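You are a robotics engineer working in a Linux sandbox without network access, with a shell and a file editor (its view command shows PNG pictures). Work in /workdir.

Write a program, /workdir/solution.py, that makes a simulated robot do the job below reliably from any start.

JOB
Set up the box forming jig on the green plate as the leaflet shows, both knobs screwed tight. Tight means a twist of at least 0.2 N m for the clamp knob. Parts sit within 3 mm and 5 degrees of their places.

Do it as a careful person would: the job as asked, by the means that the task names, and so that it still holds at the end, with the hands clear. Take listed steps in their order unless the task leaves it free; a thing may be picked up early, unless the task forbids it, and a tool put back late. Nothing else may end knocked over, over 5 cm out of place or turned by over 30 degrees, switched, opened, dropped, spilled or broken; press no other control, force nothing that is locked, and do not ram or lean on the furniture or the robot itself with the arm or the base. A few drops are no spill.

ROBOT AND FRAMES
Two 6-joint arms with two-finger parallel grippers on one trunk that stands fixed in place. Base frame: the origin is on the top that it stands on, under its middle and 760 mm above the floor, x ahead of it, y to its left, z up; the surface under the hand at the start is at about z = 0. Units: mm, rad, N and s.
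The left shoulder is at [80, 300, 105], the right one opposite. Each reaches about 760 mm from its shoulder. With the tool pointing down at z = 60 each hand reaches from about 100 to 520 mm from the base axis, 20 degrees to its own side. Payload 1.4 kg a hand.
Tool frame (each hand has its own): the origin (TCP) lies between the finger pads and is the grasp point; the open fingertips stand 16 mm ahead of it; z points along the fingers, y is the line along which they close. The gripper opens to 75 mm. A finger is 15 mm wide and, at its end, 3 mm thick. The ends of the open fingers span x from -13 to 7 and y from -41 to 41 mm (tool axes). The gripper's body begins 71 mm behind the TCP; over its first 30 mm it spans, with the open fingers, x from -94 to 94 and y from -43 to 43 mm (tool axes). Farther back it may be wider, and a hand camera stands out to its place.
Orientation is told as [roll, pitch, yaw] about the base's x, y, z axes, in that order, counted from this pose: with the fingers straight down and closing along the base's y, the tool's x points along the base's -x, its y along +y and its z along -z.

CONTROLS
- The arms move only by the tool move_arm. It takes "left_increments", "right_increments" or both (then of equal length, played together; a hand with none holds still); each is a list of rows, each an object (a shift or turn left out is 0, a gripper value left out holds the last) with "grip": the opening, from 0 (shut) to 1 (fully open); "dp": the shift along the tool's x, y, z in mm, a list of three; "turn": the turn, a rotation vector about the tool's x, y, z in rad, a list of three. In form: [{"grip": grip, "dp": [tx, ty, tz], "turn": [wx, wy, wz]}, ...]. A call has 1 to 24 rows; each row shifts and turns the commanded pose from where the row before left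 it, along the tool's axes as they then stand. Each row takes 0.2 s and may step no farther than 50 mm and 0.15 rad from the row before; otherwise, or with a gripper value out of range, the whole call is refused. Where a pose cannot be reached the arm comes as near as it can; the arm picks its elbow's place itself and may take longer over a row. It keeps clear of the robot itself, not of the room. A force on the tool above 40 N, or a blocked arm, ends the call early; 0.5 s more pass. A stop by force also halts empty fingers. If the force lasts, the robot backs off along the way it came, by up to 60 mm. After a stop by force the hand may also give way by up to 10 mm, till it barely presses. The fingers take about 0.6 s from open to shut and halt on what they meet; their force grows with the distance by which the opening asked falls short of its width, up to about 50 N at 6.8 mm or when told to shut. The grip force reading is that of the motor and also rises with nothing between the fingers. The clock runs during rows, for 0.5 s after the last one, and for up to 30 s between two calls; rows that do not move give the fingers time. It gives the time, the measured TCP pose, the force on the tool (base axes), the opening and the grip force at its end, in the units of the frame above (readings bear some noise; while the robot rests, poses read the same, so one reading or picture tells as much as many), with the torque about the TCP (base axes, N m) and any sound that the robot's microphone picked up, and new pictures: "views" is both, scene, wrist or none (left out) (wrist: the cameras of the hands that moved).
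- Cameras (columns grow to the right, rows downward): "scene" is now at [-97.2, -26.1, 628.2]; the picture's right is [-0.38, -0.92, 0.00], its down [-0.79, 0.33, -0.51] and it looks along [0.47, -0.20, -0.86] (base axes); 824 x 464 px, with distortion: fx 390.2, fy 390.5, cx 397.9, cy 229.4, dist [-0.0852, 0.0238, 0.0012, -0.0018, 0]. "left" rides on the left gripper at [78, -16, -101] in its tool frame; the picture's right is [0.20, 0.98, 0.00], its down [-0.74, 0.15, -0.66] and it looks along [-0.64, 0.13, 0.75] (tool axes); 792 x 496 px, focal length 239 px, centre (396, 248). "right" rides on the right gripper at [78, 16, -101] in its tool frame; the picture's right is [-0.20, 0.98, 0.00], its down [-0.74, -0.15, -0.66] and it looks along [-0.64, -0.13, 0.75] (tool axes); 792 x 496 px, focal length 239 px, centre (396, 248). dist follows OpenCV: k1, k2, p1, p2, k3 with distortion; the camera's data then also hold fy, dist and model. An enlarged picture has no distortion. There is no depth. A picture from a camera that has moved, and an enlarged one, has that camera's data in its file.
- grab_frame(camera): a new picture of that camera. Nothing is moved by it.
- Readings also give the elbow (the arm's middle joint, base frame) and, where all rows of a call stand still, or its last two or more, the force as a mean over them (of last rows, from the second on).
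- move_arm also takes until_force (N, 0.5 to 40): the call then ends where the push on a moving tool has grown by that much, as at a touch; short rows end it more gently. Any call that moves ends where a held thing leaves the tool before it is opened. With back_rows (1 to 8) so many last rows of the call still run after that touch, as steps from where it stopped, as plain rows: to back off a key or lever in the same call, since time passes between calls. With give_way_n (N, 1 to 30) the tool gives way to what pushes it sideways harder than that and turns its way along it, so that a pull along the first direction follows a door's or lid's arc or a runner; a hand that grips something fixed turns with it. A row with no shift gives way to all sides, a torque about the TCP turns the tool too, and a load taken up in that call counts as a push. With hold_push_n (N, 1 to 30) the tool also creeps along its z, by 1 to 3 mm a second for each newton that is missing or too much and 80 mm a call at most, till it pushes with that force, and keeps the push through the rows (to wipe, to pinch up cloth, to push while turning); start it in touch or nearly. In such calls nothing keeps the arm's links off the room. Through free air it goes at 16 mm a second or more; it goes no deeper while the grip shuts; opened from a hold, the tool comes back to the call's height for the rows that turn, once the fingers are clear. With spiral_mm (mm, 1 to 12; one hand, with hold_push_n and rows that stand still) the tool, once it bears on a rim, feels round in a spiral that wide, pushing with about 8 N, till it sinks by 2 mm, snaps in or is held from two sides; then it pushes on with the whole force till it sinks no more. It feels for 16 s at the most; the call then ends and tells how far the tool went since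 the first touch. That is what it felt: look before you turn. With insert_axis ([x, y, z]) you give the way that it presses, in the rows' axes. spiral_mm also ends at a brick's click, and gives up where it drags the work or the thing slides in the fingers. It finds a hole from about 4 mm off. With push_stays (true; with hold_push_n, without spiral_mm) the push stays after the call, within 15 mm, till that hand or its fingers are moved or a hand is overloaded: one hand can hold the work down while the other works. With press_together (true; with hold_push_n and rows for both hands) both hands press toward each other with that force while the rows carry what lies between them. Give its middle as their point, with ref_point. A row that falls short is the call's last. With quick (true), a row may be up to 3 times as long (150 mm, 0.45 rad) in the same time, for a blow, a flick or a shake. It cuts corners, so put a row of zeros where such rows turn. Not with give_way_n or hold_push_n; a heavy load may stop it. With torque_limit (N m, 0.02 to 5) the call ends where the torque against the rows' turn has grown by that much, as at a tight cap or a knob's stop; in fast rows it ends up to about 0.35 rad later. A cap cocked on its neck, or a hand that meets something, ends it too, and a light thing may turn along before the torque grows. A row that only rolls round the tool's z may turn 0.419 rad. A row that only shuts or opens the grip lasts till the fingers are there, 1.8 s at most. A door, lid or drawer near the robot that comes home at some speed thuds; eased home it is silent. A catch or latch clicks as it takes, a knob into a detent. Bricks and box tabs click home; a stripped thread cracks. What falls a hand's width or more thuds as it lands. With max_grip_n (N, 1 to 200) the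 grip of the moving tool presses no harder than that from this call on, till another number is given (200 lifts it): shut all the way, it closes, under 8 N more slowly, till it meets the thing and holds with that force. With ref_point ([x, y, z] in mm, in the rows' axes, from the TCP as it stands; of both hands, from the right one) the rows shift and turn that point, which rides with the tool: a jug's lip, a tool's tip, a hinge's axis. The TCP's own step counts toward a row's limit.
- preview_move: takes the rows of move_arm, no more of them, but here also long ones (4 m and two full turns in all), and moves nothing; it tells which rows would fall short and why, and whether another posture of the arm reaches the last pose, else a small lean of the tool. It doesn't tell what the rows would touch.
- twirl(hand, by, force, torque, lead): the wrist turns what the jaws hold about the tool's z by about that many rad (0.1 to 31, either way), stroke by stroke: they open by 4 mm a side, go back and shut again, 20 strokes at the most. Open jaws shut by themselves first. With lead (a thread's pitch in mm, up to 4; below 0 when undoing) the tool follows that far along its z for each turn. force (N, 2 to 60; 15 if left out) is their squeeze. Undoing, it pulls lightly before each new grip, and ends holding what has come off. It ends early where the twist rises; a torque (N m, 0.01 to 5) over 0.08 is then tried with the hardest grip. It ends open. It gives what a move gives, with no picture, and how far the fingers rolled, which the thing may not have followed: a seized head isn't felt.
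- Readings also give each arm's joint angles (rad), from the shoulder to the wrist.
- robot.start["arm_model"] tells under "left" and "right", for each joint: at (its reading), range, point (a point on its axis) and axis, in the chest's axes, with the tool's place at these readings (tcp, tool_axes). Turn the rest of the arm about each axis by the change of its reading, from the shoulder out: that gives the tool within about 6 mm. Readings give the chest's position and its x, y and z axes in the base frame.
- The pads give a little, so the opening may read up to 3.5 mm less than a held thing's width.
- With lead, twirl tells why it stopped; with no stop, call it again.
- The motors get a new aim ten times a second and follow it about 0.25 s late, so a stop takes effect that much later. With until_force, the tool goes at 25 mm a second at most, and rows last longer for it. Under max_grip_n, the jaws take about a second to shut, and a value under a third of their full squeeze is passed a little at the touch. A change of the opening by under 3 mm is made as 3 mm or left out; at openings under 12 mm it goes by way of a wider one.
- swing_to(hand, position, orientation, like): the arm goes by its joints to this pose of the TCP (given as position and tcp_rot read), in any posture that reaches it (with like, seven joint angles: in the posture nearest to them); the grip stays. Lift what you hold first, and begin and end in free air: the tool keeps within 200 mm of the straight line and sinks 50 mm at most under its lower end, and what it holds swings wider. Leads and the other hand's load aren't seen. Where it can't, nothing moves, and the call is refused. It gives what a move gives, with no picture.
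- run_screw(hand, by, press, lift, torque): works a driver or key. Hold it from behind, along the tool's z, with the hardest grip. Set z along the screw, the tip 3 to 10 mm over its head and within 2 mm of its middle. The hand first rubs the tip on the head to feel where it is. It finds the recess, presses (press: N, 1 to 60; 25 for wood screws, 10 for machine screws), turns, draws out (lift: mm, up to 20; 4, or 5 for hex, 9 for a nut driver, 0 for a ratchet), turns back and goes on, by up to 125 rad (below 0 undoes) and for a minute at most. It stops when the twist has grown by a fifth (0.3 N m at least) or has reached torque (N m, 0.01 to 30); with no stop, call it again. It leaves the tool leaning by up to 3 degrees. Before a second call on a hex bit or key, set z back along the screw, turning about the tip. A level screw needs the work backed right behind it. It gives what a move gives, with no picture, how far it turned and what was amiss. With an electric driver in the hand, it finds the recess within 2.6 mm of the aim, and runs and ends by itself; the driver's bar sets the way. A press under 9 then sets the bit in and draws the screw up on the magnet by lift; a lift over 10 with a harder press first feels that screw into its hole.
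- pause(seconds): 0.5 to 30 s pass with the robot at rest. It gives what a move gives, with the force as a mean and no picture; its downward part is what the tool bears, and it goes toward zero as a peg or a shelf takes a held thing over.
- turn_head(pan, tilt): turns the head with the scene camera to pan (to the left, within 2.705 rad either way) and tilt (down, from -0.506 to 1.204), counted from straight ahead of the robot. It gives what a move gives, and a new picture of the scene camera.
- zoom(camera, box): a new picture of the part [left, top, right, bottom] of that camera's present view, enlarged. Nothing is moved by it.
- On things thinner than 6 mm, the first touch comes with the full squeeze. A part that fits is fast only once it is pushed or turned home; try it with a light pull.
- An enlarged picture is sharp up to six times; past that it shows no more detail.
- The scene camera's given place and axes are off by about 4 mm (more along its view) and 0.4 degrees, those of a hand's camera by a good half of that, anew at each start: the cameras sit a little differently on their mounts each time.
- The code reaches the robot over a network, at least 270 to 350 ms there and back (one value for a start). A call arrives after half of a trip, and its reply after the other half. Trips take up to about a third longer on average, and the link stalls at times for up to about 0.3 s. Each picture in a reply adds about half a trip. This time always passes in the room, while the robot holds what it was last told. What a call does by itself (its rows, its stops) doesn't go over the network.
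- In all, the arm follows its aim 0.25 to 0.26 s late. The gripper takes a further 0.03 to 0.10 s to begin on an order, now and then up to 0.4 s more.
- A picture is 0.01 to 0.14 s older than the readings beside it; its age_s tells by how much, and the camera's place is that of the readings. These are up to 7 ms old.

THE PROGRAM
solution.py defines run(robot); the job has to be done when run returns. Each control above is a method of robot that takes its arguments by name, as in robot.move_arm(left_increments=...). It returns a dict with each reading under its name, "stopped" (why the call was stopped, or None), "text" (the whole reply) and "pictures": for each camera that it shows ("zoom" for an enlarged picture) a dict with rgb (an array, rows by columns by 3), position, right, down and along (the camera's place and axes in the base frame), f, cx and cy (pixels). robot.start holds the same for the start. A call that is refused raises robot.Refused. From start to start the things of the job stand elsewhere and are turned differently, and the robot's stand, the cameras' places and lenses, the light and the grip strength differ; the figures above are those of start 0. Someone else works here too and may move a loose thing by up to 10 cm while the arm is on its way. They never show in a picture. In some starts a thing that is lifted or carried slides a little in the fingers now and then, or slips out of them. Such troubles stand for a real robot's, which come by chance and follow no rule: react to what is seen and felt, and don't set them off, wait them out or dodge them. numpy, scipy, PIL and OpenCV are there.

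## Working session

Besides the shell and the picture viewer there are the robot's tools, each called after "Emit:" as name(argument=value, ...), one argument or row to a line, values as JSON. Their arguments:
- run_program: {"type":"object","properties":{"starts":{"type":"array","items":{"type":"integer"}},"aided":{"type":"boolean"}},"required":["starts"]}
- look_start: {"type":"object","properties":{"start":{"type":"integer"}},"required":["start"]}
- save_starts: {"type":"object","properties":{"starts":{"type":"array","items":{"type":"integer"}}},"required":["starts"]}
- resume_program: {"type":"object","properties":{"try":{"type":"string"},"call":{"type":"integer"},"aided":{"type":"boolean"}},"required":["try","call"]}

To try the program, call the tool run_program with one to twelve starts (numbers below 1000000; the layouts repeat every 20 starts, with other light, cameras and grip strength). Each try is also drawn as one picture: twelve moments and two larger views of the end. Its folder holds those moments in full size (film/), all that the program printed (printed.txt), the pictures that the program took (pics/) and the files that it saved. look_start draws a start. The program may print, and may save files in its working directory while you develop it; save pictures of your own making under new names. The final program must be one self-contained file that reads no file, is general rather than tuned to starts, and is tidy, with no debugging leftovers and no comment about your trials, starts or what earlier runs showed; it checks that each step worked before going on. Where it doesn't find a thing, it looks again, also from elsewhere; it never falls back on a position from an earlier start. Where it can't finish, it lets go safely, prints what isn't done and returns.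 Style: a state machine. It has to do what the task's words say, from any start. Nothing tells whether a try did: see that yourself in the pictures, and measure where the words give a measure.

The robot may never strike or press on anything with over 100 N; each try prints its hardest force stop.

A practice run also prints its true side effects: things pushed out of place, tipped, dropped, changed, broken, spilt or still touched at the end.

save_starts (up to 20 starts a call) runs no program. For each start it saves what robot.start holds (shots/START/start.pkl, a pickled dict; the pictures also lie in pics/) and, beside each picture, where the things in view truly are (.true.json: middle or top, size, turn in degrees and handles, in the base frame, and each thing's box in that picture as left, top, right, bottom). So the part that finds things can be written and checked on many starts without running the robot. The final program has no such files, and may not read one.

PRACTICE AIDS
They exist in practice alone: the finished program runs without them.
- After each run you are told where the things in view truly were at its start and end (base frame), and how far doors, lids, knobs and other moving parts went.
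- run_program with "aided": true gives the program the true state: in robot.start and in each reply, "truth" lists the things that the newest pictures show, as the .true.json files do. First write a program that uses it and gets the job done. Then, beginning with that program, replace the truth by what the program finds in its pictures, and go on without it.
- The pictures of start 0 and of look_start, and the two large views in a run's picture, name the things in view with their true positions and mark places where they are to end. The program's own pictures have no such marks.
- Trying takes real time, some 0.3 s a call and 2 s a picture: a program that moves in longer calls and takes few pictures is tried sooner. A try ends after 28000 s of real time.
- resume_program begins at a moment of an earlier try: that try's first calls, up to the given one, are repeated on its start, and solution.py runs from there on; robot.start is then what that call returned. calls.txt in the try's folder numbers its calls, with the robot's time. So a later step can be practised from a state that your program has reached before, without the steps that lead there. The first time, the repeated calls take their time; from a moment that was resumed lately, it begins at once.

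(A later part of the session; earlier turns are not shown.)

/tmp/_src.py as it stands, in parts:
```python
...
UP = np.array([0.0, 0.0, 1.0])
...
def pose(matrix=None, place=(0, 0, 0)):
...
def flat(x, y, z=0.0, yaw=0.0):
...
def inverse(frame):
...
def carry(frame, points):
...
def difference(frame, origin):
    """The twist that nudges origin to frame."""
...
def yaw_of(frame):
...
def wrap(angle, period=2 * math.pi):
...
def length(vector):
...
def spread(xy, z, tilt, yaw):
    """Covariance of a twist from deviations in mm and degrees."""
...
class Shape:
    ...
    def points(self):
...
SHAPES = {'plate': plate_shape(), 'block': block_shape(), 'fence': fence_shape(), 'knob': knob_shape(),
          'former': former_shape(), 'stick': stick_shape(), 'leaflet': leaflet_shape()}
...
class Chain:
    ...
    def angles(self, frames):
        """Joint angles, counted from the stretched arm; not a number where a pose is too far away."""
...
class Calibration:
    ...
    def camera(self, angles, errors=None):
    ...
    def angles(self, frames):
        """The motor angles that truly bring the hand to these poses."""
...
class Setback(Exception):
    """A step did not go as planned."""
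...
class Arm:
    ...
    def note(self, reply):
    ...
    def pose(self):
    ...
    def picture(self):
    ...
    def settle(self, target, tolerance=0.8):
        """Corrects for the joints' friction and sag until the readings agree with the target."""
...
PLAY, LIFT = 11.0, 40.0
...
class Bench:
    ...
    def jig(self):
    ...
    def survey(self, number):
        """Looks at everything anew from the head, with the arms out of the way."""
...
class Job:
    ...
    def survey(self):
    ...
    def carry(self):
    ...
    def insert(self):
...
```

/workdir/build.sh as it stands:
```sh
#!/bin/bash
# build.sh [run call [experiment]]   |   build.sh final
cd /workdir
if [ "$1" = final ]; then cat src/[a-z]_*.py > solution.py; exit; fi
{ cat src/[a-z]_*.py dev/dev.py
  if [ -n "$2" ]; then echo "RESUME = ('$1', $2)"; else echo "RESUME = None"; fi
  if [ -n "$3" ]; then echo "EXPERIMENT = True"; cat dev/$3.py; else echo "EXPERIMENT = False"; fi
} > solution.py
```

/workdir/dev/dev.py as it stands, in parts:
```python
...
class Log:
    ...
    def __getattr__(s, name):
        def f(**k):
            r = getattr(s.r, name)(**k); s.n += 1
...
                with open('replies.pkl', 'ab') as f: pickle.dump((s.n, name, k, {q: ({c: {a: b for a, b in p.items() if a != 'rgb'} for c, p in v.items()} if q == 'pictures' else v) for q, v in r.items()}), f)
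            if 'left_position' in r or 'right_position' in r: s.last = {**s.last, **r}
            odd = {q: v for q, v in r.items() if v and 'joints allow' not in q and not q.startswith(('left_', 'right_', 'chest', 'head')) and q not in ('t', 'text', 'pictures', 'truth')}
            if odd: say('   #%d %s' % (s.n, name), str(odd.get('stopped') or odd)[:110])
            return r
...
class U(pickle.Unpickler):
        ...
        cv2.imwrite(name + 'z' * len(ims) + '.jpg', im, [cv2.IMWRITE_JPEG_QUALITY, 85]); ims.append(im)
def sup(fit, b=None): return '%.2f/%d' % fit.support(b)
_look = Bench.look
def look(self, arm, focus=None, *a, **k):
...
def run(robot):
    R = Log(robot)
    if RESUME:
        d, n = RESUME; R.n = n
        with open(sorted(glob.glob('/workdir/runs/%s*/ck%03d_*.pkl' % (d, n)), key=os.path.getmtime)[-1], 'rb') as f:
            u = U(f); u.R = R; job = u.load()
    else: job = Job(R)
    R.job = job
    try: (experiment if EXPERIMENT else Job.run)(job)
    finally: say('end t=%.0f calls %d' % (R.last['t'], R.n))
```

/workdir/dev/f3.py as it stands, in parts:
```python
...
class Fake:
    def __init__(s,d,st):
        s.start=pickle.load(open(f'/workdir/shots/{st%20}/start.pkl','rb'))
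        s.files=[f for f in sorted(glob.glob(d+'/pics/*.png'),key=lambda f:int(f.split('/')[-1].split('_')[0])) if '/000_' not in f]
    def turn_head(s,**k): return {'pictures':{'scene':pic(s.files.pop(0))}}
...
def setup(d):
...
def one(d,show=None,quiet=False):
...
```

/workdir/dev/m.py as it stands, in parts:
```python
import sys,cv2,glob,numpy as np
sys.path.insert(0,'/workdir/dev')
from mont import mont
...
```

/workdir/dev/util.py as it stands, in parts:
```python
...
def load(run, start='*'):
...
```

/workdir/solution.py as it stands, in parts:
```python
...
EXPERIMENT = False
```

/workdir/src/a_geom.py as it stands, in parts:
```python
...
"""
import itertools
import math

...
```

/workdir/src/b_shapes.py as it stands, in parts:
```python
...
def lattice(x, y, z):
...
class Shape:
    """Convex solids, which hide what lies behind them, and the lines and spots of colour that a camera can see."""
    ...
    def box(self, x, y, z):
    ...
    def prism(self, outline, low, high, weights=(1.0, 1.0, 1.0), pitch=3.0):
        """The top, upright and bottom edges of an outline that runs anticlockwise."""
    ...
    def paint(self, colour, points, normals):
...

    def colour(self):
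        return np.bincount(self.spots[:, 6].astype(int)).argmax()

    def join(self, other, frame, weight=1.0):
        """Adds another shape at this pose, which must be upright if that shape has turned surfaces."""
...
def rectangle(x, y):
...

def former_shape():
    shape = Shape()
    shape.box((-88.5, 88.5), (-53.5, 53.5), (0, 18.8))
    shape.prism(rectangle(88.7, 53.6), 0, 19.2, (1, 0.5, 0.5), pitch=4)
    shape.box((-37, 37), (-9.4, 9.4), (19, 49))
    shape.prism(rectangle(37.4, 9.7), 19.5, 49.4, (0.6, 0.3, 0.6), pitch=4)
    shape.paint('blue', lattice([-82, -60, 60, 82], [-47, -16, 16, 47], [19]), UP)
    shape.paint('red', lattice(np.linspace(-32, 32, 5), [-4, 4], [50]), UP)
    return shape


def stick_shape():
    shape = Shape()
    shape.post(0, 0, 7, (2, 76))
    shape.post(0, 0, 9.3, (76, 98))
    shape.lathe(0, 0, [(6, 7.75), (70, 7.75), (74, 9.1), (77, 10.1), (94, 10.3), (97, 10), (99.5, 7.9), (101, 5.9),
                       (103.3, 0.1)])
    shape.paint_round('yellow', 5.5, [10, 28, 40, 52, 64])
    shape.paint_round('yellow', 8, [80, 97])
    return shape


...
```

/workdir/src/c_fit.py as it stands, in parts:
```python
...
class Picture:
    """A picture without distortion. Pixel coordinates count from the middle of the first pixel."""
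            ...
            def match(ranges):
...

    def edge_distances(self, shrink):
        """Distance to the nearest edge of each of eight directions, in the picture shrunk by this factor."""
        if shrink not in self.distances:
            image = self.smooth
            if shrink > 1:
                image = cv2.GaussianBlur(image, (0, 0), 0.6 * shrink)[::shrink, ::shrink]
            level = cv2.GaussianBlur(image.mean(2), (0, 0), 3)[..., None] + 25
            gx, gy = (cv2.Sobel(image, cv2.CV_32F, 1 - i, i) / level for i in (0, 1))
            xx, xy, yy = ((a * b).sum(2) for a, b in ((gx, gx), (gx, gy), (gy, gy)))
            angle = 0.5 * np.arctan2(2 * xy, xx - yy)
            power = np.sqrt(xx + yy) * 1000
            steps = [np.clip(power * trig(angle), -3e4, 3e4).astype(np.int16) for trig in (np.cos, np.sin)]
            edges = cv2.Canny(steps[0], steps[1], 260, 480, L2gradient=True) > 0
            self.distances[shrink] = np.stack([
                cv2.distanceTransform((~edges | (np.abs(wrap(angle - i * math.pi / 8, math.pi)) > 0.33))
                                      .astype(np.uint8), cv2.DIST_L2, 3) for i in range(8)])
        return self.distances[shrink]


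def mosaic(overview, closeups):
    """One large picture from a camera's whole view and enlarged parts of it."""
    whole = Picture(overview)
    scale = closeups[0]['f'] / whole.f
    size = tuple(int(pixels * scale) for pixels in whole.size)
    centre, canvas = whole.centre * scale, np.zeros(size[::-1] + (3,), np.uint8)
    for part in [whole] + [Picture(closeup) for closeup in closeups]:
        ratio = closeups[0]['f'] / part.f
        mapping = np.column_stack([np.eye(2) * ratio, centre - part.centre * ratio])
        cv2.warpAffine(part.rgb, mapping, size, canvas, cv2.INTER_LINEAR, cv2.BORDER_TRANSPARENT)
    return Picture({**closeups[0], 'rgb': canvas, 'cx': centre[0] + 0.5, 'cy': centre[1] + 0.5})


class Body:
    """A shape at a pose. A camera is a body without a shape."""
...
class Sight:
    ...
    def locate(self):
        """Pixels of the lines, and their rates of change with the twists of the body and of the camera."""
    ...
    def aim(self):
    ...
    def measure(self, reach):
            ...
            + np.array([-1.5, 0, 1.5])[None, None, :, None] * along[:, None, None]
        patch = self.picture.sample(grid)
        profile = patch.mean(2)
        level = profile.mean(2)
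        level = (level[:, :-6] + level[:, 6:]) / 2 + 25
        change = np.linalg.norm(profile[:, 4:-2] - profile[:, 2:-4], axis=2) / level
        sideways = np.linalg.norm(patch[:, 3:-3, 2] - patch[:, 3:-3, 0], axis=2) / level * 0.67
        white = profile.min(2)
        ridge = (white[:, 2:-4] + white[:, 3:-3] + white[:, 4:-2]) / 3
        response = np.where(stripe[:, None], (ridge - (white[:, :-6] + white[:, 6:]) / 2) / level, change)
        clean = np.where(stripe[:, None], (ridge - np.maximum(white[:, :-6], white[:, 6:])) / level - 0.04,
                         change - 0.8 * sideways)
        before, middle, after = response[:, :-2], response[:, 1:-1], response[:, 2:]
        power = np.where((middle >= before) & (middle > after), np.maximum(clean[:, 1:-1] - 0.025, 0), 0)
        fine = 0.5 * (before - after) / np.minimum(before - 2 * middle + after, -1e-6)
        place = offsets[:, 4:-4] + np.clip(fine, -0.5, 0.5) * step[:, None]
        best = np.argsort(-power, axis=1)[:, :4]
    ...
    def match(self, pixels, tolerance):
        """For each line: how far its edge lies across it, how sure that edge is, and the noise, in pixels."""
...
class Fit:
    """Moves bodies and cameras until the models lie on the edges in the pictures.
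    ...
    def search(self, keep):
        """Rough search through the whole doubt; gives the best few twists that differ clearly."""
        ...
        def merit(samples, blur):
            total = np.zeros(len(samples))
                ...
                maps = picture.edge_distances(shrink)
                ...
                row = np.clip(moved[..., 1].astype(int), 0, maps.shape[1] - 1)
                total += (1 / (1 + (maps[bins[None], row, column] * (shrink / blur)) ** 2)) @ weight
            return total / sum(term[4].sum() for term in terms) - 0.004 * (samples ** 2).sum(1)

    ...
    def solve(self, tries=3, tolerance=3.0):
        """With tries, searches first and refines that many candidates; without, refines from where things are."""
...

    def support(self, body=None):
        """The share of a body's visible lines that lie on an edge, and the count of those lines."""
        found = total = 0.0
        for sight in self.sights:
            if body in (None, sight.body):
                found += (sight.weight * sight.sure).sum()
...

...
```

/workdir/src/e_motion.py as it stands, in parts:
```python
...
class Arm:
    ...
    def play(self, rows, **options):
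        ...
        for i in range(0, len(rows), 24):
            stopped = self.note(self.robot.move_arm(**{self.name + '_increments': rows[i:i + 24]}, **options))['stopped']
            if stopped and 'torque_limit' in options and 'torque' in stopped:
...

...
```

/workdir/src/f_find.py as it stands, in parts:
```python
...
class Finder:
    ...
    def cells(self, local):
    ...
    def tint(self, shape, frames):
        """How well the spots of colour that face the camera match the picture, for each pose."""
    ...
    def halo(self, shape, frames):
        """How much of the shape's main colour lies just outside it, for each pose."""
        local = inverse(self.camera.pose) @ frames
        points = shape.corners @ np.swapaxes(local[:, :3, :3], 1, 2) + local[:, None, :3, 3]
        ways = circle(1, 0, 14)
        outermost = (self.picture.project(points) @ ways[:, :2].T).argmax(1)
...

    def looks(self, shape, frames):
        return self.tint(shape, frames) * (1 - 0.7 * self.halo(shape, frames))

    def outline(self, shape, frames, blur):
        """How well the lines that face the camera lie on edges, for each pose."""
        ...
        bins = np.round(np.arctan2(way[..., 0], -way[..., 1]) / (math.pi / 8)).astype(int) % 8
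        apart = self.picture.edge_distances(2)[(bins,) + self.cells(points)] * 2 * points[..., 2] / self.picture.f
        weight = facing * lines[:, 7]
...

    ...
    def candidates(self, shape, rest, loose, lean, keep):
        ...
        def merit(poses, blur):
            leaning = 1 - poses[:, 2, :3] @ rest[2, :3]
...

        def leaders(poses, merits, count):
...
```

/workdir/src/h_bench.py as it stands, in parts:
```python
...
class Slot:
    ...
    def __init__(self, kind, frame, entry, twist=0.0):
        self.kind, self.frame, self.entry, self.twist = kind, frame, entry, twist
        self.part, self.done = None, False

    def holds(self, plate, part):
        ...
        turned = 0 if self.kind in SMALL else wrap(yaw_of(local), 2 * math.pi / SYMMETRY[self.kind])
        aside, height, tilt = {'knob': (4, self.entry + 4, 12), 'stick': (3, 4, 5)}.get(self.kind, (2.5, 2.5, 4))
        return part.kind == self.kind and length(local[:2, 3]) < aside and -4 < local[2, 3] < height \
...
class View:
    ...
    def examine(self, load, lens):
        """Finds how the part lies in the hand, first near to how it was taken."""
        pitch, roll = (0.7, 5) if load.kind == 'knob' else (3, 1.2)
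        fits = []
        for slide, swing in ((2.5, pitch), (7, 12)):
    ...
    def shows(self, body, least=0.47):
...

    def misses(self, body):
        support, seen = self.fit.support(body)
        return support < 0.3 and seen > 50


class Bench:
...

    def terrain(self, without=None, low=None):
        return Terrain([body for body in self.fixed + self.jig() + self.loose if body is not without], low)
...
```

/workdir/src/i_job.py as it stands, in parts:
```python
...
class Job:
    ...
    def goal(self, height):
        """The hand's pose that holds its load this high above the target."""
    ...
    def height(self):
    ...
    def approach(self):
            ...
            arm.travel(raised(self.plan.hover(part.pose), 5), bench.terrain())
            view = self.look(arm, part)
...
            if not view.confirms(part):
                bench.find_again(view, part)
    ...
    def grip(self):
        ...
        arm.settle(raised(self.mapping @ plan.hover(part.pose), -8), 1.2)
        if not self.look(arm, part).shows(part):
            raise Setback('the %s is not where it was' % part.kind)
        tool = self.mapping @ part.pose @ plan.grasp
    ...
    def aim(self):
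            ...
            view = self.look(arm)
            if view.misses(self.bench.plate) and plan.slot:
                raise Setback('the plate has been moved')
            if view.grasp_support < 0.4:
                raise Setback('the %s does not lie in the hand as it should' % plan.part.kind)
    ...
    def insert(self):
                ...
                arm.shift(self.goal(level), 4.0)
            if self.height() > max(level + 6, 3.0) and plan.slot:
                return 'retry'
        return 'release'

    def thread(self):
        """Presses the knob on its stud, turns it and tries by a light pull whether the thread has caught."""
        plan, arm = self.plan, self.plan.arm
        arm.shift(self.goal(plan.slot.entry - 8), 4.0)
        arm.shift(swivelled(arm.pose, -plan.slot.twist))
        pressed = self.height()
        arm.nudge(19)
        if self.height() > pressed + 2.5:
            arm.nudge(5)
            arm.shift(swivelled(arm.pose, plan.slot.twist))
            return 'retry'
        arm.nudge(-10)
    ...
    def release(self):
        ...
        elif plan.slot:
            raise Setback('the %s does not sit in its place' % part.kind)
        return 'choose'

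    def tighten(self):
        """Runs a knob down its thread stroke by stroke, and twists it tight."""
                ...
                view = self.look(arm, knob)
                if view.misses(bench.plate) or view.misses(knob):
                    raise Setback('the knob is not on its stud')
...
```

View /workdir/out/a.png

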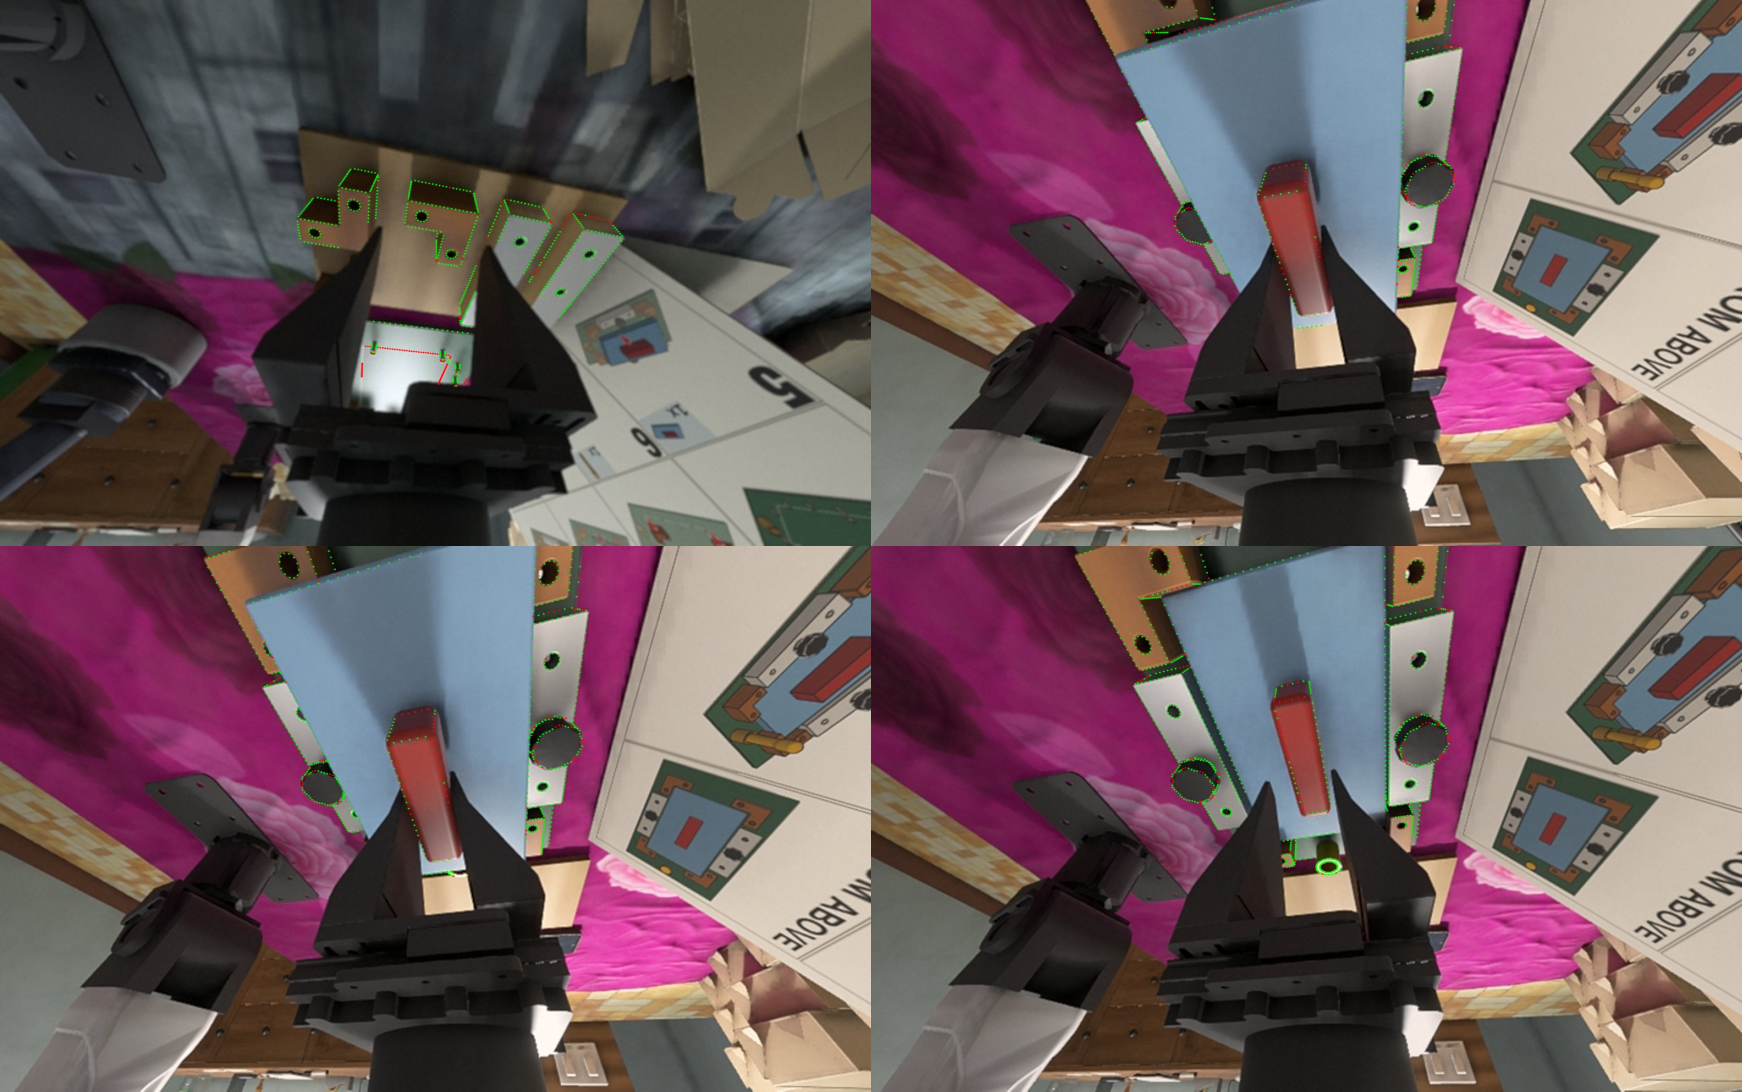

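```bash
cd /workdir; python - <<'E'
p='/workdir/src/f_find.py'; s=open(p).read()
s=s.replace('''    def looks(self, shape, frames):
        return self.tint(shape, frames) * (1 - 0.7 * self.halo(shape, frames))
''','''    def looks(self, shape, frames):
        batches = np.array_split(frames, len(frames) // 300 + 1)
        return np.concatenate([self.tint(shape, batch) * (1 - 0.7 * self.halo(shape, batch)) for batch in batches])
''')
s=s.replace("        points = shape.corners @ np.swapaxes(local[:, :3, :3], 1, 2) + local[:, None, :3, 3]\n","        points = shape.outermost @ np.swapaxes(local[:, :3, :3], 1, 2) + local[:, None, :3, 3]\n")
s=s.replace('''            return self.looks(shape, poses) * self.outline(shape, poses, blur) * (1 - 0.8 * leaning)
''','''            outlines = [self.outline(shape, batch, blur) for batch in np.array_split(poses, len(poses) // 300 + 1)]
            return self.looks(shape, poses) * np.concatenate(outlines) * (1 - 0.8 * leaning)
''')
open(p,'w').write(s)
p='/workdir/src/b_shapes.py'; s=open(p).read()
s=s.replace('''    def colour(self):''','''    @functools.cached_property
    def outermost(self):
        return self.corners[ConvexHull(self.corners).vertices]

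    def colour(self):''')
open(p,'w').write(s)
p='/workdir/src/a_geom.py'; s=open(p).read()
s=s.replace("import itertools\n","import functools\nimport itertools\n")
open(p,'w').write(s)
p='/workdir/src/c_fit.py'; s=open(p).read()
s=s.replace('''        ridge = (white[:, 2:-4]''','''        glare = stripe & (np.median(white, axis=1) > 150)
        self.weight = self.lines[:, 7] * ~glare
        ridge = (white[:, 2:-4]''')
open(p,'w').write(s)
E
cat > dev/rp.py <<'E'
"""Replay tool: from rp import *; looks(run) yields (job, arm, focus, pictures...)"""
import sys,os,glob,pickle,json,re,types
import numpy as np, cv2
sys.path.insert(0,'/workdir/dev')
from mont import mont
code=''.join(open(f).read() for f in sorted(glob.glob('/workdir/src/[a-z]_*.py'))+['/workdir/dev/dev.py'])+'\nRESUME=None;EXPERIMENT=False\n'
os.makedirs('/tmp/rp',exist_ok=True); os.chdir('/tmp/rp'); open('/tmp/rp/_all.py','w').write(code)
exec(compile(code,'/tmp/rp/_all.py','exec'),globals())
class Refused(Exception): pass
class Diverged(Exception): pass
class Replay:
    replay=True; Refused=Refused
    def __init__(s,d):
        s.d=d=glob.glob('/workdir/runs/%s*'%d)[0]; s.R={}
        files=[f for f in sorted(glob.glob(d+'/pics/*.png'),key=lambda f:int(f.split('/')[-1].split('_')[0])) if '/000_' not in f]
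        with open(d+'/replies.pkl','rb') as f:
            while True:
                try: n,name,k,r=pickle.load(f)
                except EOFError: break
                for c,p in (r.get('pictures') or {}).items(): p['file']=files.pop(0); assert c in p['file'].split('/')[-1]
                s.R[n]=(name,k,r)
        s.start=pickle.load(open('/workdir/shots/%d/start.pkl'%(int(d.split('start')[-1])%20),'rb')); s.n=0
    def reply(s,n):
        r=dict(s.R[n][2]); r['pictures']={c:{**p,'rgb':cv2.imread(p['file'])[...,::-1].copy()} for c,p in (r.get('pictures') or {}).items()}
        return r
    def __getattr__(s,name):
        def f(**k):
            s.n+=1
            if s.R[s.n][0]!=name: raise Diverged('%d: %s, was %s'%(s.n,name,s.R[s.n][0]))
            return s.reply(s.n)
        return f
    def cks(s): return sorted((int(m.group(1)),os.path.getmtime(f),m.group(2),f) for f in glob.glob(s.d+'/ck*.pkl') for m in [re.search(r'ck(\d+)_(\w+)',f)])
    def job(s,n,state=None):
        f=[c for c in s.cks() if c[0]<=n and state in (None,c[2])][-1]; s.n=f[0]; L=Log(s,f[0])
        with open(f[3],'rb') as h: u=U(h); u.R=L; j=u.load()
        L.job=j; return j
    def at_look(s,n):
        """job as it was when the picture of call n (grab_frame) was asked for"""
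        while s.R[n][0]=='zoom': n-=1
        j=s.job(n-1)
        for m in range(s.n+1,n):
            if s.R[m][0]=='move_arm':
                for a in j.arms:
                    if a.name+'_increments' in s.R[m][1]: a.note(s.R[m][2])
        s.n=j.robot.n=n-1
        return j,[a for a in j.arms if a.name==s.R[n][1]['camera']][0]
def tail():
    print_=_print; print_(open('/tmp/rp/log.txt').read(),end=''); os.remove('/tmp/rp/log.txt')
if os.path.exists('log.txt'): os.remove('log.txt')
print=_print
E
python - <<'E'
import sys,resource; sys.path.insert(0,'dev')
from f3 import *
for s in (42,43,44,47,50): one('/workdir/runs/017_start%d'%s)
print('peak MB',resource.getrusage(0).ru_maxrss//1024)
E
cat > dev/t8.py <<'E'
exec(open('/workdir/dev/rp.py').read())
R=Replay('017_start57'); j,a=R.at_look(43); j.bench.look(a,j.plan.part); tail()
E
python dev/t8.py; grep -E 'former' -A14 runs/017_start40/log.txt | grep -E '^  v' | cut -c1-200 | tail -8
```

```text
42 10s leaflet [(([427., -86.]), 0)] PL1.00 BL.65.67.61.60 FE.79.70 FO.74 KN.72.69!![ -3. -58.  -2.] y-0 t0/0  ST.63!![  0. -10.  -6.] y0 t0/0 
43 10s leaflet [(([423.,   8.]), 0)] PL1.00 BL.72!![ 7. -8. -3.] y-0 t0/0 .72.70!![ 7. -8. -2.] y-0 t0/0 .69 FE.77!![ 8. -8. -3.] y1 t2/0 .75!![ 8. -8. -3.] y0 t2/0  FO.76!![  4. -10.  -3.] y-0 t0/0  KN.74!![  6. -10.  -4.] y0 t0/0 .71!![  6. -10.  -3.] y-0 t0/0  ST.61!![  7. -12.  -5.] y-0 t0/0 
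44 11s leaflet [(([414.,  22.]), 0)] PL1.00 BL.76.75.74.71 FE.76.75 FO.66 KN.73.74 ST.68
47 10s leaflet [(([419., -77.]), 0)] PL1.00 BL.75.73.72.70 FE.78.73 FO.78 KN.71.70 ST.67
50 11s leaflet [(([415., -77.]), 0)] PL1.00 BL.75.71.71.70 FE.79.76 FO.72 KN.76.74!![ -2. -53.  -2.] y0 t0/0  ST.73!![ 2. -6. -6.] y-0 t0/0 
peak MB 744
  v416 0.5s plate 0.70/158 C [ 0.7  0.7  0.3 -0.1 -0.2 -0.1] focus 0.77/136 at [ 378.1 -313.5    6.9] tilt 0.9 
  v418 0.6s plate 0.66/140 C [ 0.3  0.7 -0.  -0.  -0.  -0. ] focus 0.77/135 at [ 378.1 -313.8    7. ] tilt 1.1 LOW stick:0.17/32
  v424 0.4s plate 0.74/6 C [-0.4  1.3  0.  -0.1 -0.   0.2] held 0.73/116 slip [-0.6  1.1  1.8  0.1  2.4 -0.3] off [ 3.1 -1.7 40.9  0.2  1.2  0.2] 
  v427 0.3s plate 0.83/6 C [-0.2  1.   0.   0.1 -0.1  0.1] held 0.72/114 slip [-1.1  0.  -0.5 -0.7  0.6  0.1] off [ 1.5 -1.1 36.3  0.1 -2.2 -0.4] 
  v434 0.4s plate 0.83/6 C [ 1.   0.1  0.3  0.1 -0.  -0.1] held 0.73/116 slip [-0.6  1.2  1.8  0.1  2.4 -0.5] off [-2.4  2.2 31.6 -0.1  2.2  0.7] 
  v440 0.4s plate 0.83/6 C [ 0.5  0.7 -0.1  0.1 -0.1  0.1] held 0.71/116 slip [-0.  -0.  -0.6 -0.7  0.3  0.1] off [ 0.7 -1.9 37.6 -0.  -2.2 -0.4] 
  v443 0.4s plate 0.83/7 C [ 0.7  0.3 -0.1  0.1 -0.1  0. ] held 0.71/115 slip [ 0.1 -0.1 -0.5 -0.7 -0.   0.2] off [ 0.5  0.4 33.7 -0.  -0.5 -0.1] 
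  v450 0.5s plate 0.49/18 C [ 0.4  0.3  0.2  0.1 -0.   0. ] focus 0.75/137 at [243.4 -35.5   4.8] tilt 2.4 seat [ 0.6 -1.  -3.2 -2.3  0.5 -0.1] Traceback (most recent call last):
  File "/workdir/dev/t8.py", line 2, in <module>
    R=Replay('017_start57'); j,a=R.at_look(43); j.bench.look(a,j.plan.part); tail()
  File "<string>", line 16, in __init__
FileNotFoundError: [Errno 2] No such file or directory: '/workdir/runs/017_start57/replies.pkl'
```

```bash
cd /workdir; sed -i "s/if not getattr(s.r, 'replay', False):/if 'replay' not in vars(type(s.r)):/" dev/dev.py; python - <<'E'
import sys,resource,tracemalloc; sys.path.insert(0,'dev')
from f3 import *
st,B,keep=setup('/workdir/runs/017_start42'); tracemalloc.start()
def wrapm(C,n):
    f=getattr(C,n)
    def g(*a,**k):
        tracemalloc.reset_peak(); r=f(*a,**k); P[n]=max(P.get(n,0),tracemalloc.get_traced_memory()[1]>>20); return r
    setattr(C,n,g)
P={}
for C,n in((Picture,'__init__'),(Picture,'colours'),(Picture,'edge_distances'),(Finder,'looks'),(Finder,'outline'),(Fit,'refine'),(Fit,'search'),(Finder,'guesses'),(Finder,'afloat')): wrapm(C,n)
B.survey(0); print(P,tracemalloc.get_traced_memory()[0]>>20,resource.getrusage(0).ru_maxrss>>10)
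E
```

```text
{'__init__': 71, 'colours': 80, 'guesses': 164, 'looks': 158, 'edge_distances': 305, 'outline': 156, 'search': 168, 'refine': 155, 'afloat': 153} 141 426
```

```bash
cd /workdir; python - <<'E'
p='/workdir/src/c_fit.py'; s=open(p).read()
a=s.index("    def edge_distances"); b=s.index("def mosaic")
s=s[:a]+'''    def edge_distances(self, shrink):
        """Quarter pixels to the nearest edge of each of eight directions, in the picture shrunk by this factor."""
        if shrink not in self.distances:
            image = self.smooth
            if shrink > 1:
                image = cv2.GaussianBlur(image, (0, 0), 0.6 * shrink)[::shrink, ::shrink]
            level = cv2.GaussianBlur(image.mean(2), (0, 0), 3) + 25
            xx = xy = yy = 0
            for channel in cv2.split(image):
                gx, gy = (cv2.Sobel(channel, cv2.CV_32F, 1 - i, i) / level for i in (0, 1))
                xx, xy, yy = xx + gx * gx, xy + gx * gy, yy + gy * gy
            angle, power = 0.5 * np.arctan2(2 * xy, xx - yy), np.sqrt(xx + yy) * 1000
            steps = [np.clip(power * trig(angle), -3e4, 3e4).astype(np.int16) for trig in (np.cos, np.sin)]
            rows, columns = np.nonzero(cv2.Canny(*steps, 260, 480, L2gradient=True))
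            maps = self.distances[shrink] = np.ones((8,) + angle.shape, np.uint8)
            for i, blank in enumerate(maps):
                blank[rows, columns] = np.abs(wrap(angle[rows, columns] - i * math.pi / 8, math.pi)) > 0.33
                maps[i] = np.minimum(4 * cv2.distanceTransform(blank, cv2.DIST_L2, 3), 255).round()
        return self.distances[shrink]


'''+s[b:]
s=s.replace("maps[bins[None], row, column] * (shrink / blur))","maps[bins[None], row, column] * (shrink / 4 / blur))")
open(p,'w').write(s)
p='/workdir/src/f_find.py'; s=open(p).read()
s=s.replace("self.cells(points)] * 2 * points[..., 2] / self.picture.f","self.cells(points)] / 2 * points[..., 2] / self.picture.f")
open(p,'w').write(s)
p='/workdir/dev/rp.py'; s=open(p).read()
s=s.replace("""        with open(d+'/replies.pkl','rb') as f:
            while True:""","""        s.old=not os.path.exists(d+'/replies.pkl')
        if s.old:
            for l in open(d+'/calls.txt'):
                w=l.split(); r={}; k={}
                if w[3] in('grab_frame','zoom','turn_head'):
                    f=files.pop(0); c=f.split('_')[-1][:-4]; r={'pictures':{c:{**json.load(open(f[:-3]+'json')),'file':f}}}; k={'camera':c}
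                s.R[int(w[0])]=(w[3],k,r)
        with open('/dev/null' if s.old else d+'/replies.pkl','rb') as f:
            while True:""")
s=s.replace("""        s.n=j.robot.n=n-1
""","""        s.n=j.robot.n=n-1
        if s.old:
            a=[a for a in j.arms if a.name==s.R[n][1]['camera']][0]; a.angles=a.chain.angles(Picture(s.reply(n)['pictures'][a.name]).told@inverse(a.model.mount))
            if j.state=='approach': a.width=j.plan.width+PLAY
""")
s=s.replace("""def tail():""","""def relook(R,n):
    j,a=R.at_look(n); b=j.bench; focus=j.plan.part if j.state in('approach','grip','release') else None
    if j.state=='release':
        focus.pose,focus.doubt=j.plan.target,spread(2,3,3,12 if focus.kind=='knob' else 3); b.loose.append(focus); a.width=a.load.width+PLAY; a.load=None
    if j.state=='tighten':
        focus=next(s for s in b.slots if s.part and not s.done).part; focus.doubt=spread(.5,4,.5,14); a.width=42
    return j,a,focus,b.look(a,focus)
def looks_of(R,kind):
    k=None; st=None
    for l in open(R.d+'/log.txt'):
        m=re.match(r'== (\\w+)',l); k=m.group(1) if m else k
        m=re.match(r'#\\d+ t=\\d+ (\\w+)',l); st=m.group(1) if m else st
        m=re.match(r'  v(\\d+)',l)
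        if m and k==kind: yield int(m.group(1)),st
def tail():""")
open(p,'w').write(s)
E
cat > dev/t8.py <<'E'
exec(open('/workdir/dev/rp.py').read())
R=Replay('017_start57'); relook(R,43); tail()
sh=SHAPES['former']
for run in ('016','017_start40','017_start48'):
    R=Replay(run)
    for n,st in looks_of(R,'former'):
        if st not in('grip','release'): continue
        j,a,f,V=relook(R,n); b=Body(sh,flat(*f.pose[:2,3],8,yaw_of(f.pose)))
        F=Fit(V.fit.views,[b],{b:spread(2,.01,.01,1)},j.bench.jig(),V.riders).solve(0)
        s=F.sights[0]; px=s.locate()[0]; gap,sure,_=s.match(px,2.0); L=s.lines; _,rate=s.aim()
        mid=np.where(L[:,2:3]>19.3,[0,0,35],[0,0,10]); out=np.einsum('nij,nj->ni',rate,(L[:,:3]-mid)*[1,1,0]*(1-np.abs(L[:,3:6]))@b.pose[:3,:3].T); mm=gap/s.scale*np.sign((out*s.normal).sum(1))
        G={}
        for l,g,u in zip(L,mm,sure):
            if abs(l[5])<.5 and u>.5: G.setdefault('%s%+.0f@%.0f'%(('y',l[1],l[2]) if abs(l[3])>.5 else ('x',l[0],l[2])),[]).append(g)
        print(run,n,st,'eye',carry(inverse(b.pose),V.camera.pose[:3,3]).round(),'free z %.1f'%f.pose[2,3],*['%s:%.1f'%(k,np.median(v)) for k,v in sorted(G.items()) if len(v)>2])
E
python dev/t8.py
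```

```text
  v43 0.6s plate 0.49/85 C [ 0.1 -0.6 -0.1  0.1  0.   0.1] focus 0.75/127 at [284.  213.2   8.1] tilt 0.3 
016 696 grip eye [ 79. -19. 165.] free z 5.7 x+37@49:0.9 x+89@19:0.0 x-37@49:-0.6 x-89@19:-0.7 y+10@49:-0.5 y+54@19:-0.4 y-10@49:0.3 y-54@19:-0.5
016 720 release eye [ 78. -18. 172.] free z 5.2 x+37@20:1.5 x+37@49:0.3 x+89@19:-0.1 x-37@49:-0.4 x-89@19:-1.6 y+10@49:-0.4 y+54@19:-0.4 y-10@49:1.5 y-54@19:-0.2
017_start40 418 grip eye [ 77. -19. 172.] free z 7.1 x+37@20:0.7 x+37@49:-0.1 x+89@19:-0.2 x-37@49:0.8 x-89@19:-0.6 y+10@49:0.0 y+54@19:-0.2 y-10@49:1.5 y-54@19:-0.2
017_start40 450 release eye [ 77. -17. 173.] free z 4.8 x+37@20:1.2 x+37@49:-0.3 x+89@19:-0.3 x-37@49:-0.1 x-89@19:-1.3 y+10@49:-0.1 y+54@19:0.2 y-10@49:0.4 y-54@19:0.4
017_start48 428 grip eye [-77.  17. 177.] free z 6.5 x+37@49:0.3 x+89@19:-0.3 x-37@20:1.0 x-37@49:0.3 x-89@19:-0.1 y+10@49:0.4 y+54@19:-0.4 y-10@49:0.1 y-54@19:-0.4
017_start48 446 release eye [-78.  17. 184.] free z 4.9 x+37@49:-1.6 x+89@19:-1.4 x-37@20:1.7 x-37@49:-0.8 x-89@19:-0.2 y+10@49:0.2 y+54@19:-0.3 y-10@49:0.2 y-54@19:0.2
```

```bash
cd /workdir; python - <<'E'
p='/workdir/src/b_shapes.py'; s=open(p).read()
a=s.index("def former_shape"); b=s.index("def stick_shape")
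s=s[:a]+'''def former_shape():
    shape = Shape()
    shape.box((-88.4, 88.4), (-53.4, 53.4), (0, 17.7))
    shape.prism(rectangle(88.65, 53.65), 0, 18.0, (1, 0.5, 0.5), pitch=4)
    shape.box((-37, 37), (-9.4, 9.4), (18, 49))
    shape.prism(rectangle(37.4, 9.8), 18.2, 49.4, (0.3, 0.2, 0.5), pitch=4)
    shape.paint('blue', lattice([-82, -60, 60, 82], [-47, -16, 16, 47], [18]), UP)
    shape.paint('red', lattice(np.linspace(-32, 32, 5), [-4, 4], [50]), UP)
    return shape


'''+s[b:]
open(p,'w').write(s)

p='/workdir/src/h_bench.py'; s=open(p).read()
s=s.replace("        pitch, roll = (0.7, 5) if load.kind == 'knob' else (3, 1.2)\n","        pitch, roll = {'knob': (0.7, 5), 'former': (0.8, 0.7)}.get(load.kind, (3, 1.2))\n")
s=s.replace("{'knob': (4, self.entry + 4, 12), 'stick': (3, 4, 5)}.get(self.kind, (2.5, 2.5, 4))","{'knob': (4, self.entry + 4, 12), 'stick': (3, 4, 5)}.get(self.kind, (2.2, 2.5, 4))")
s=s.replace("        self.part, self.done = None, False\n","        self.part, self.done, self.queried = None, False, False\n")
s=s.replace('''    def terrain(self, without=None, low=None):''','''    def check_jig(self, view):
        """Each seated part that a hand's camera does not show is reason, once, for a new look from the head."""
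        for slot in self.slots:
            if slot.part and not slot.queried and view.misses(slot.part):
                slot.queried = True
                raise Setback('a %s is not seen in its place' % slot.kind)

    def terrain(self, without=None, low=None):''')
s=s.replace('''    def misses(self, body):
        support, seen = self.fit.support(body)
        return support < 0.3 and seen > 50
''','''    def misses(self, *bodies):
        support, seen = self.fit.support(*bodies)
        return support < 0.3 and seen > 50
''')
open(p,'w').write(s)

p='/workdir/src/c_fit.py'; s=open(p).read()
s=s.replace('''    def support(self, body=None):
        """The share of a body's visible lines that lie on an edge, and the count of those lines."""''','''    def support(self, *bodies):
        """The share of the visible lines of these bodies, or of all, that lie on an edge, and the count of those lines."""''')
s=s.replace("            if body in (None, sight.body):","            if sight.body in bodies or not bodies:")
open(p,'w').write(s)
p='/workdir/dev/dev.py'; s=open(p).read()
s=s.replace("def sup(fit, b=None): return '%.2f/%d' % fit.support(b)","def sup(fit, *b): return '%.2f/%d' % fit.support(*b)")
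open(p,'w').write(s)

p='/workdir/src/i_job.py'; s=open(p).read()
s=s.replace('''            if any(view.misses(body) for body in bench.jig()):
                raise Setback('the jig is not as it was')
''','')
s=s.replace('''            if view.misses(self.bench.plate) and plan.slot:
                raise Setback('the plate has been moved')
''','''            if view.misses(*self.bench.jig()) and plan.slot:
                raise Setback('the plate is not where it was')
''')
s=s.replace('''            if self.height() > max(level + 6, 3.0) and plan.slot:
                return 'retry'
        return 'release'
''','''            if self.height() > max(level + 6, 3.0) and plan.slot:
                return 'retry'
            if plan.slot and plan.part.kind == 'former' and 0 < level < 12:
                self.centre()
        return 'release'

    def centre(self):
        """The former has play in its pocket, so it is lined up once more just above the plate."""
        arm = self.plan.arm
        for _ in range(3):
            self.look(arm)
            if length(difference(self.goal(0), arm.pose)[:2]) < 0.7:
                return
            arm.settle(self.goal(6), 0.6)
''')
s=s.replace('''        if not self.look(arm, part).shows(part):
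            raise Setback('the %s is not where it was put' % part.kind)''','''        view = self.look(arm, part)
        if not view.shows(part):
            raise Setback('the %s is not where it was put' % part.kind)''')
s=s.replace('''            raise Setback('the %s does not sit in its place' % part.kind)
        return 'choose'
''','''            raise Setback('the %s does not sit in its place' % part.kind)
        bench.check_jig(view)
        return 'choose'
''')
s=s.replace("if view.misses(bench.plate) or view.misses(knob):","if view.misses(*bench.jig()) or view.misses(knob):")
open(p,'w').write(s)
E
cat > dev/t8.py <<'E'
exec(open('/workdir/dev/rp.py').read())
for run in ('016','017_start40','017_start48'):
    R=Replay(run)
    for n,st in looks_of(R,'former'):
        if st!='approach': relook(R,n)
tail()
E
python dev/t8.py | cut -c1-200; python -c "
import numpy as np,math
print(np.linspace(30-9,-3,math.ceil((30-6)/11)+1))"
```

```text
  v696 0.5s plate 0.00/0 C [-0.6  0.1  0.1  0.   0.  -0. ] focus 0.80/120 at [ 352.6 -365.     6.5] tilt 2.1 
  v703 0.6s plate 0.78/6 C [ 1.2  0.1 -0.6 -0.1 -0.1 -0.1] held 0.80/104 slip [ 1.4 -0.2 -2.1 -0.6 -0.2 -0.1] off [-0.4 -1.7 46.5  0.2  0.5  0.1] 
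  v706 0.6s plate 0.78/7 C [ 1.2  0.3 -1.  -0.1 -0.1 -0.1] held 0.78/104 slip [ 1.4 -0.2 -2.1 -0.6 -0.2 -0.1] off [-0.1 -1.  34.2  0.4 -0.5  0. ] 
  v711 0.6s plate 0.84/7 C [ 2.  -0.5 -1.  -0.1 -0.1 -0.2] held 0.80/104 slip [ 1.4 -0.2 -2.1 -0.5 -0.2 -0.1] off [-0.5  1.1 35.5  0.3 -0.6  0.3] 
  v713 0.6s plate 0.84/7 C [ 2.  -0.2 -1.  -0.1 -0.2 -0.2] held 0.78/104 slip [ 1.4 -0.2 -2.1 -0.5 -0.2 -0.1] off [-0.4  0.5 34.4  0.2 -0.5  0.3] 
  v720 0.7s plate 0.79/11 C [ 1.3  0.2 -0.8 -0.  -0.1 -0.1] focus 0.82/121 at [283.9 -57.    6.4] tilt 0.5 seat [ 0.6 -0.9 -1.6  0.3 -0.4 -0. ] LOW knob:0.38/76
  v418 0.7s plate 0.65/140 C [ 0.4  0.6  0.1 -0.1 -0.1 -0.1] focus 0.82/119 at [ 378.1 -313.6    8.2] tilt 0.9 LOW stick:0.13/32
  v424 0.6s plate 0.84/5 C [-0.4  0.9  0.1 -0.1 -0.   0.1] held 0.75/102 slip [ 0.1  0.4 -1.4 -0.2  0.1  0.2] off [ 3.7 -2.5 44.1 -0.3 -1.2 -0.4] 
  v427 0.5s plate 0.83/6 C [-0.4  0.9  0.1 -0.1 -0.1  0.1] held 0.77/103 slip [-0.   0.4 -1.6 -0.1  0.3  0.1] off [ 0.6 -0.9 37.3 -0.5 -2.2 -0.4] 
  v434 0.6s plate 0.83/6 C [ 0.7  0.3 -0.1 -0.  -0.  -0.1] held 0.77/103 slip [ 0.   0.4 -1.7 -0.1  0.2 -0. ] off [-1.8  1.4 35.  -0.5  0.   0.2] 
  v440 0.6s plate 0.83/6 C [ 0.5  0.5 -0.1 -0.1 -0.  -0. ] held 0.74/103 slip [-1.   0.5 -1.3  0.   0.4  0.1] off [ 1.5 -2.3 38.3 -0.5 -1.9 -0.5] 
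  v443 0.6s plate 0.83/7 C [-0.1  0.5  0.1 -0.1 -0.   0. ] held 0.76/103 slip [-0.   0.4 -1.7 -0.1  0.2  0. ] off [ 0.4  0.5 34.9 -0.5 -0.   0.1] 
  v450 0.7s plate 0.40/23 C [ 0.4  0.   0.1  0.1 -0.   0. ] focus 0.77/122 at [243.4 -35.4   6.3] tilt 1.4 seat [ 0.6 -0.9 -1.7 -1.4  0.2 -0.2] 
  v428 0.6s plate 0.83/199 C [ 0.   0.6  0.4 -0.2  0.1  0.1] focus 0.83/119 at [ 391.8 -455.2    7.5] tilt 0.6 
  v435 0.5s plate 0.19/31 C [ 0.1  1.3  0.3  0.2  0.1 -0.1] held 0.75/104 slip [ 0.6  0.2 -0.8 -0.5  0.  -0.1] off [-3.1 -3.9 42.6 -1.1 -0.6  0.9] LOW plate:0.19/31
  v439 0.5s plate 0.76/16 C [ 0.3  0.7  0.1  0.3  0.1 -0.1] held 0.75/104 slip [ 0.4  0.2 -0.7 -0.4  0.  -0. ] off [ 0.2  2.  35.  -0.3  0.7 -0.1] 
  v446 0.7s plate 0.80/69 C [ 0.1  0.7  0.   0.1  0.  -0.1] focus 0.80/117 at [ 289.4 -204.8    6. ] tilt 1.8 seat [ 2.   1.8 -2.  -0.4  1.8 -0.1] 
[21. 13.  5. -3.]
```

```bash
cd /workdir; ./build.sh; python -c "import solution"; rm -rf runs/017_start{42,43,44,47,50}/film
```

```text
(no output)
```

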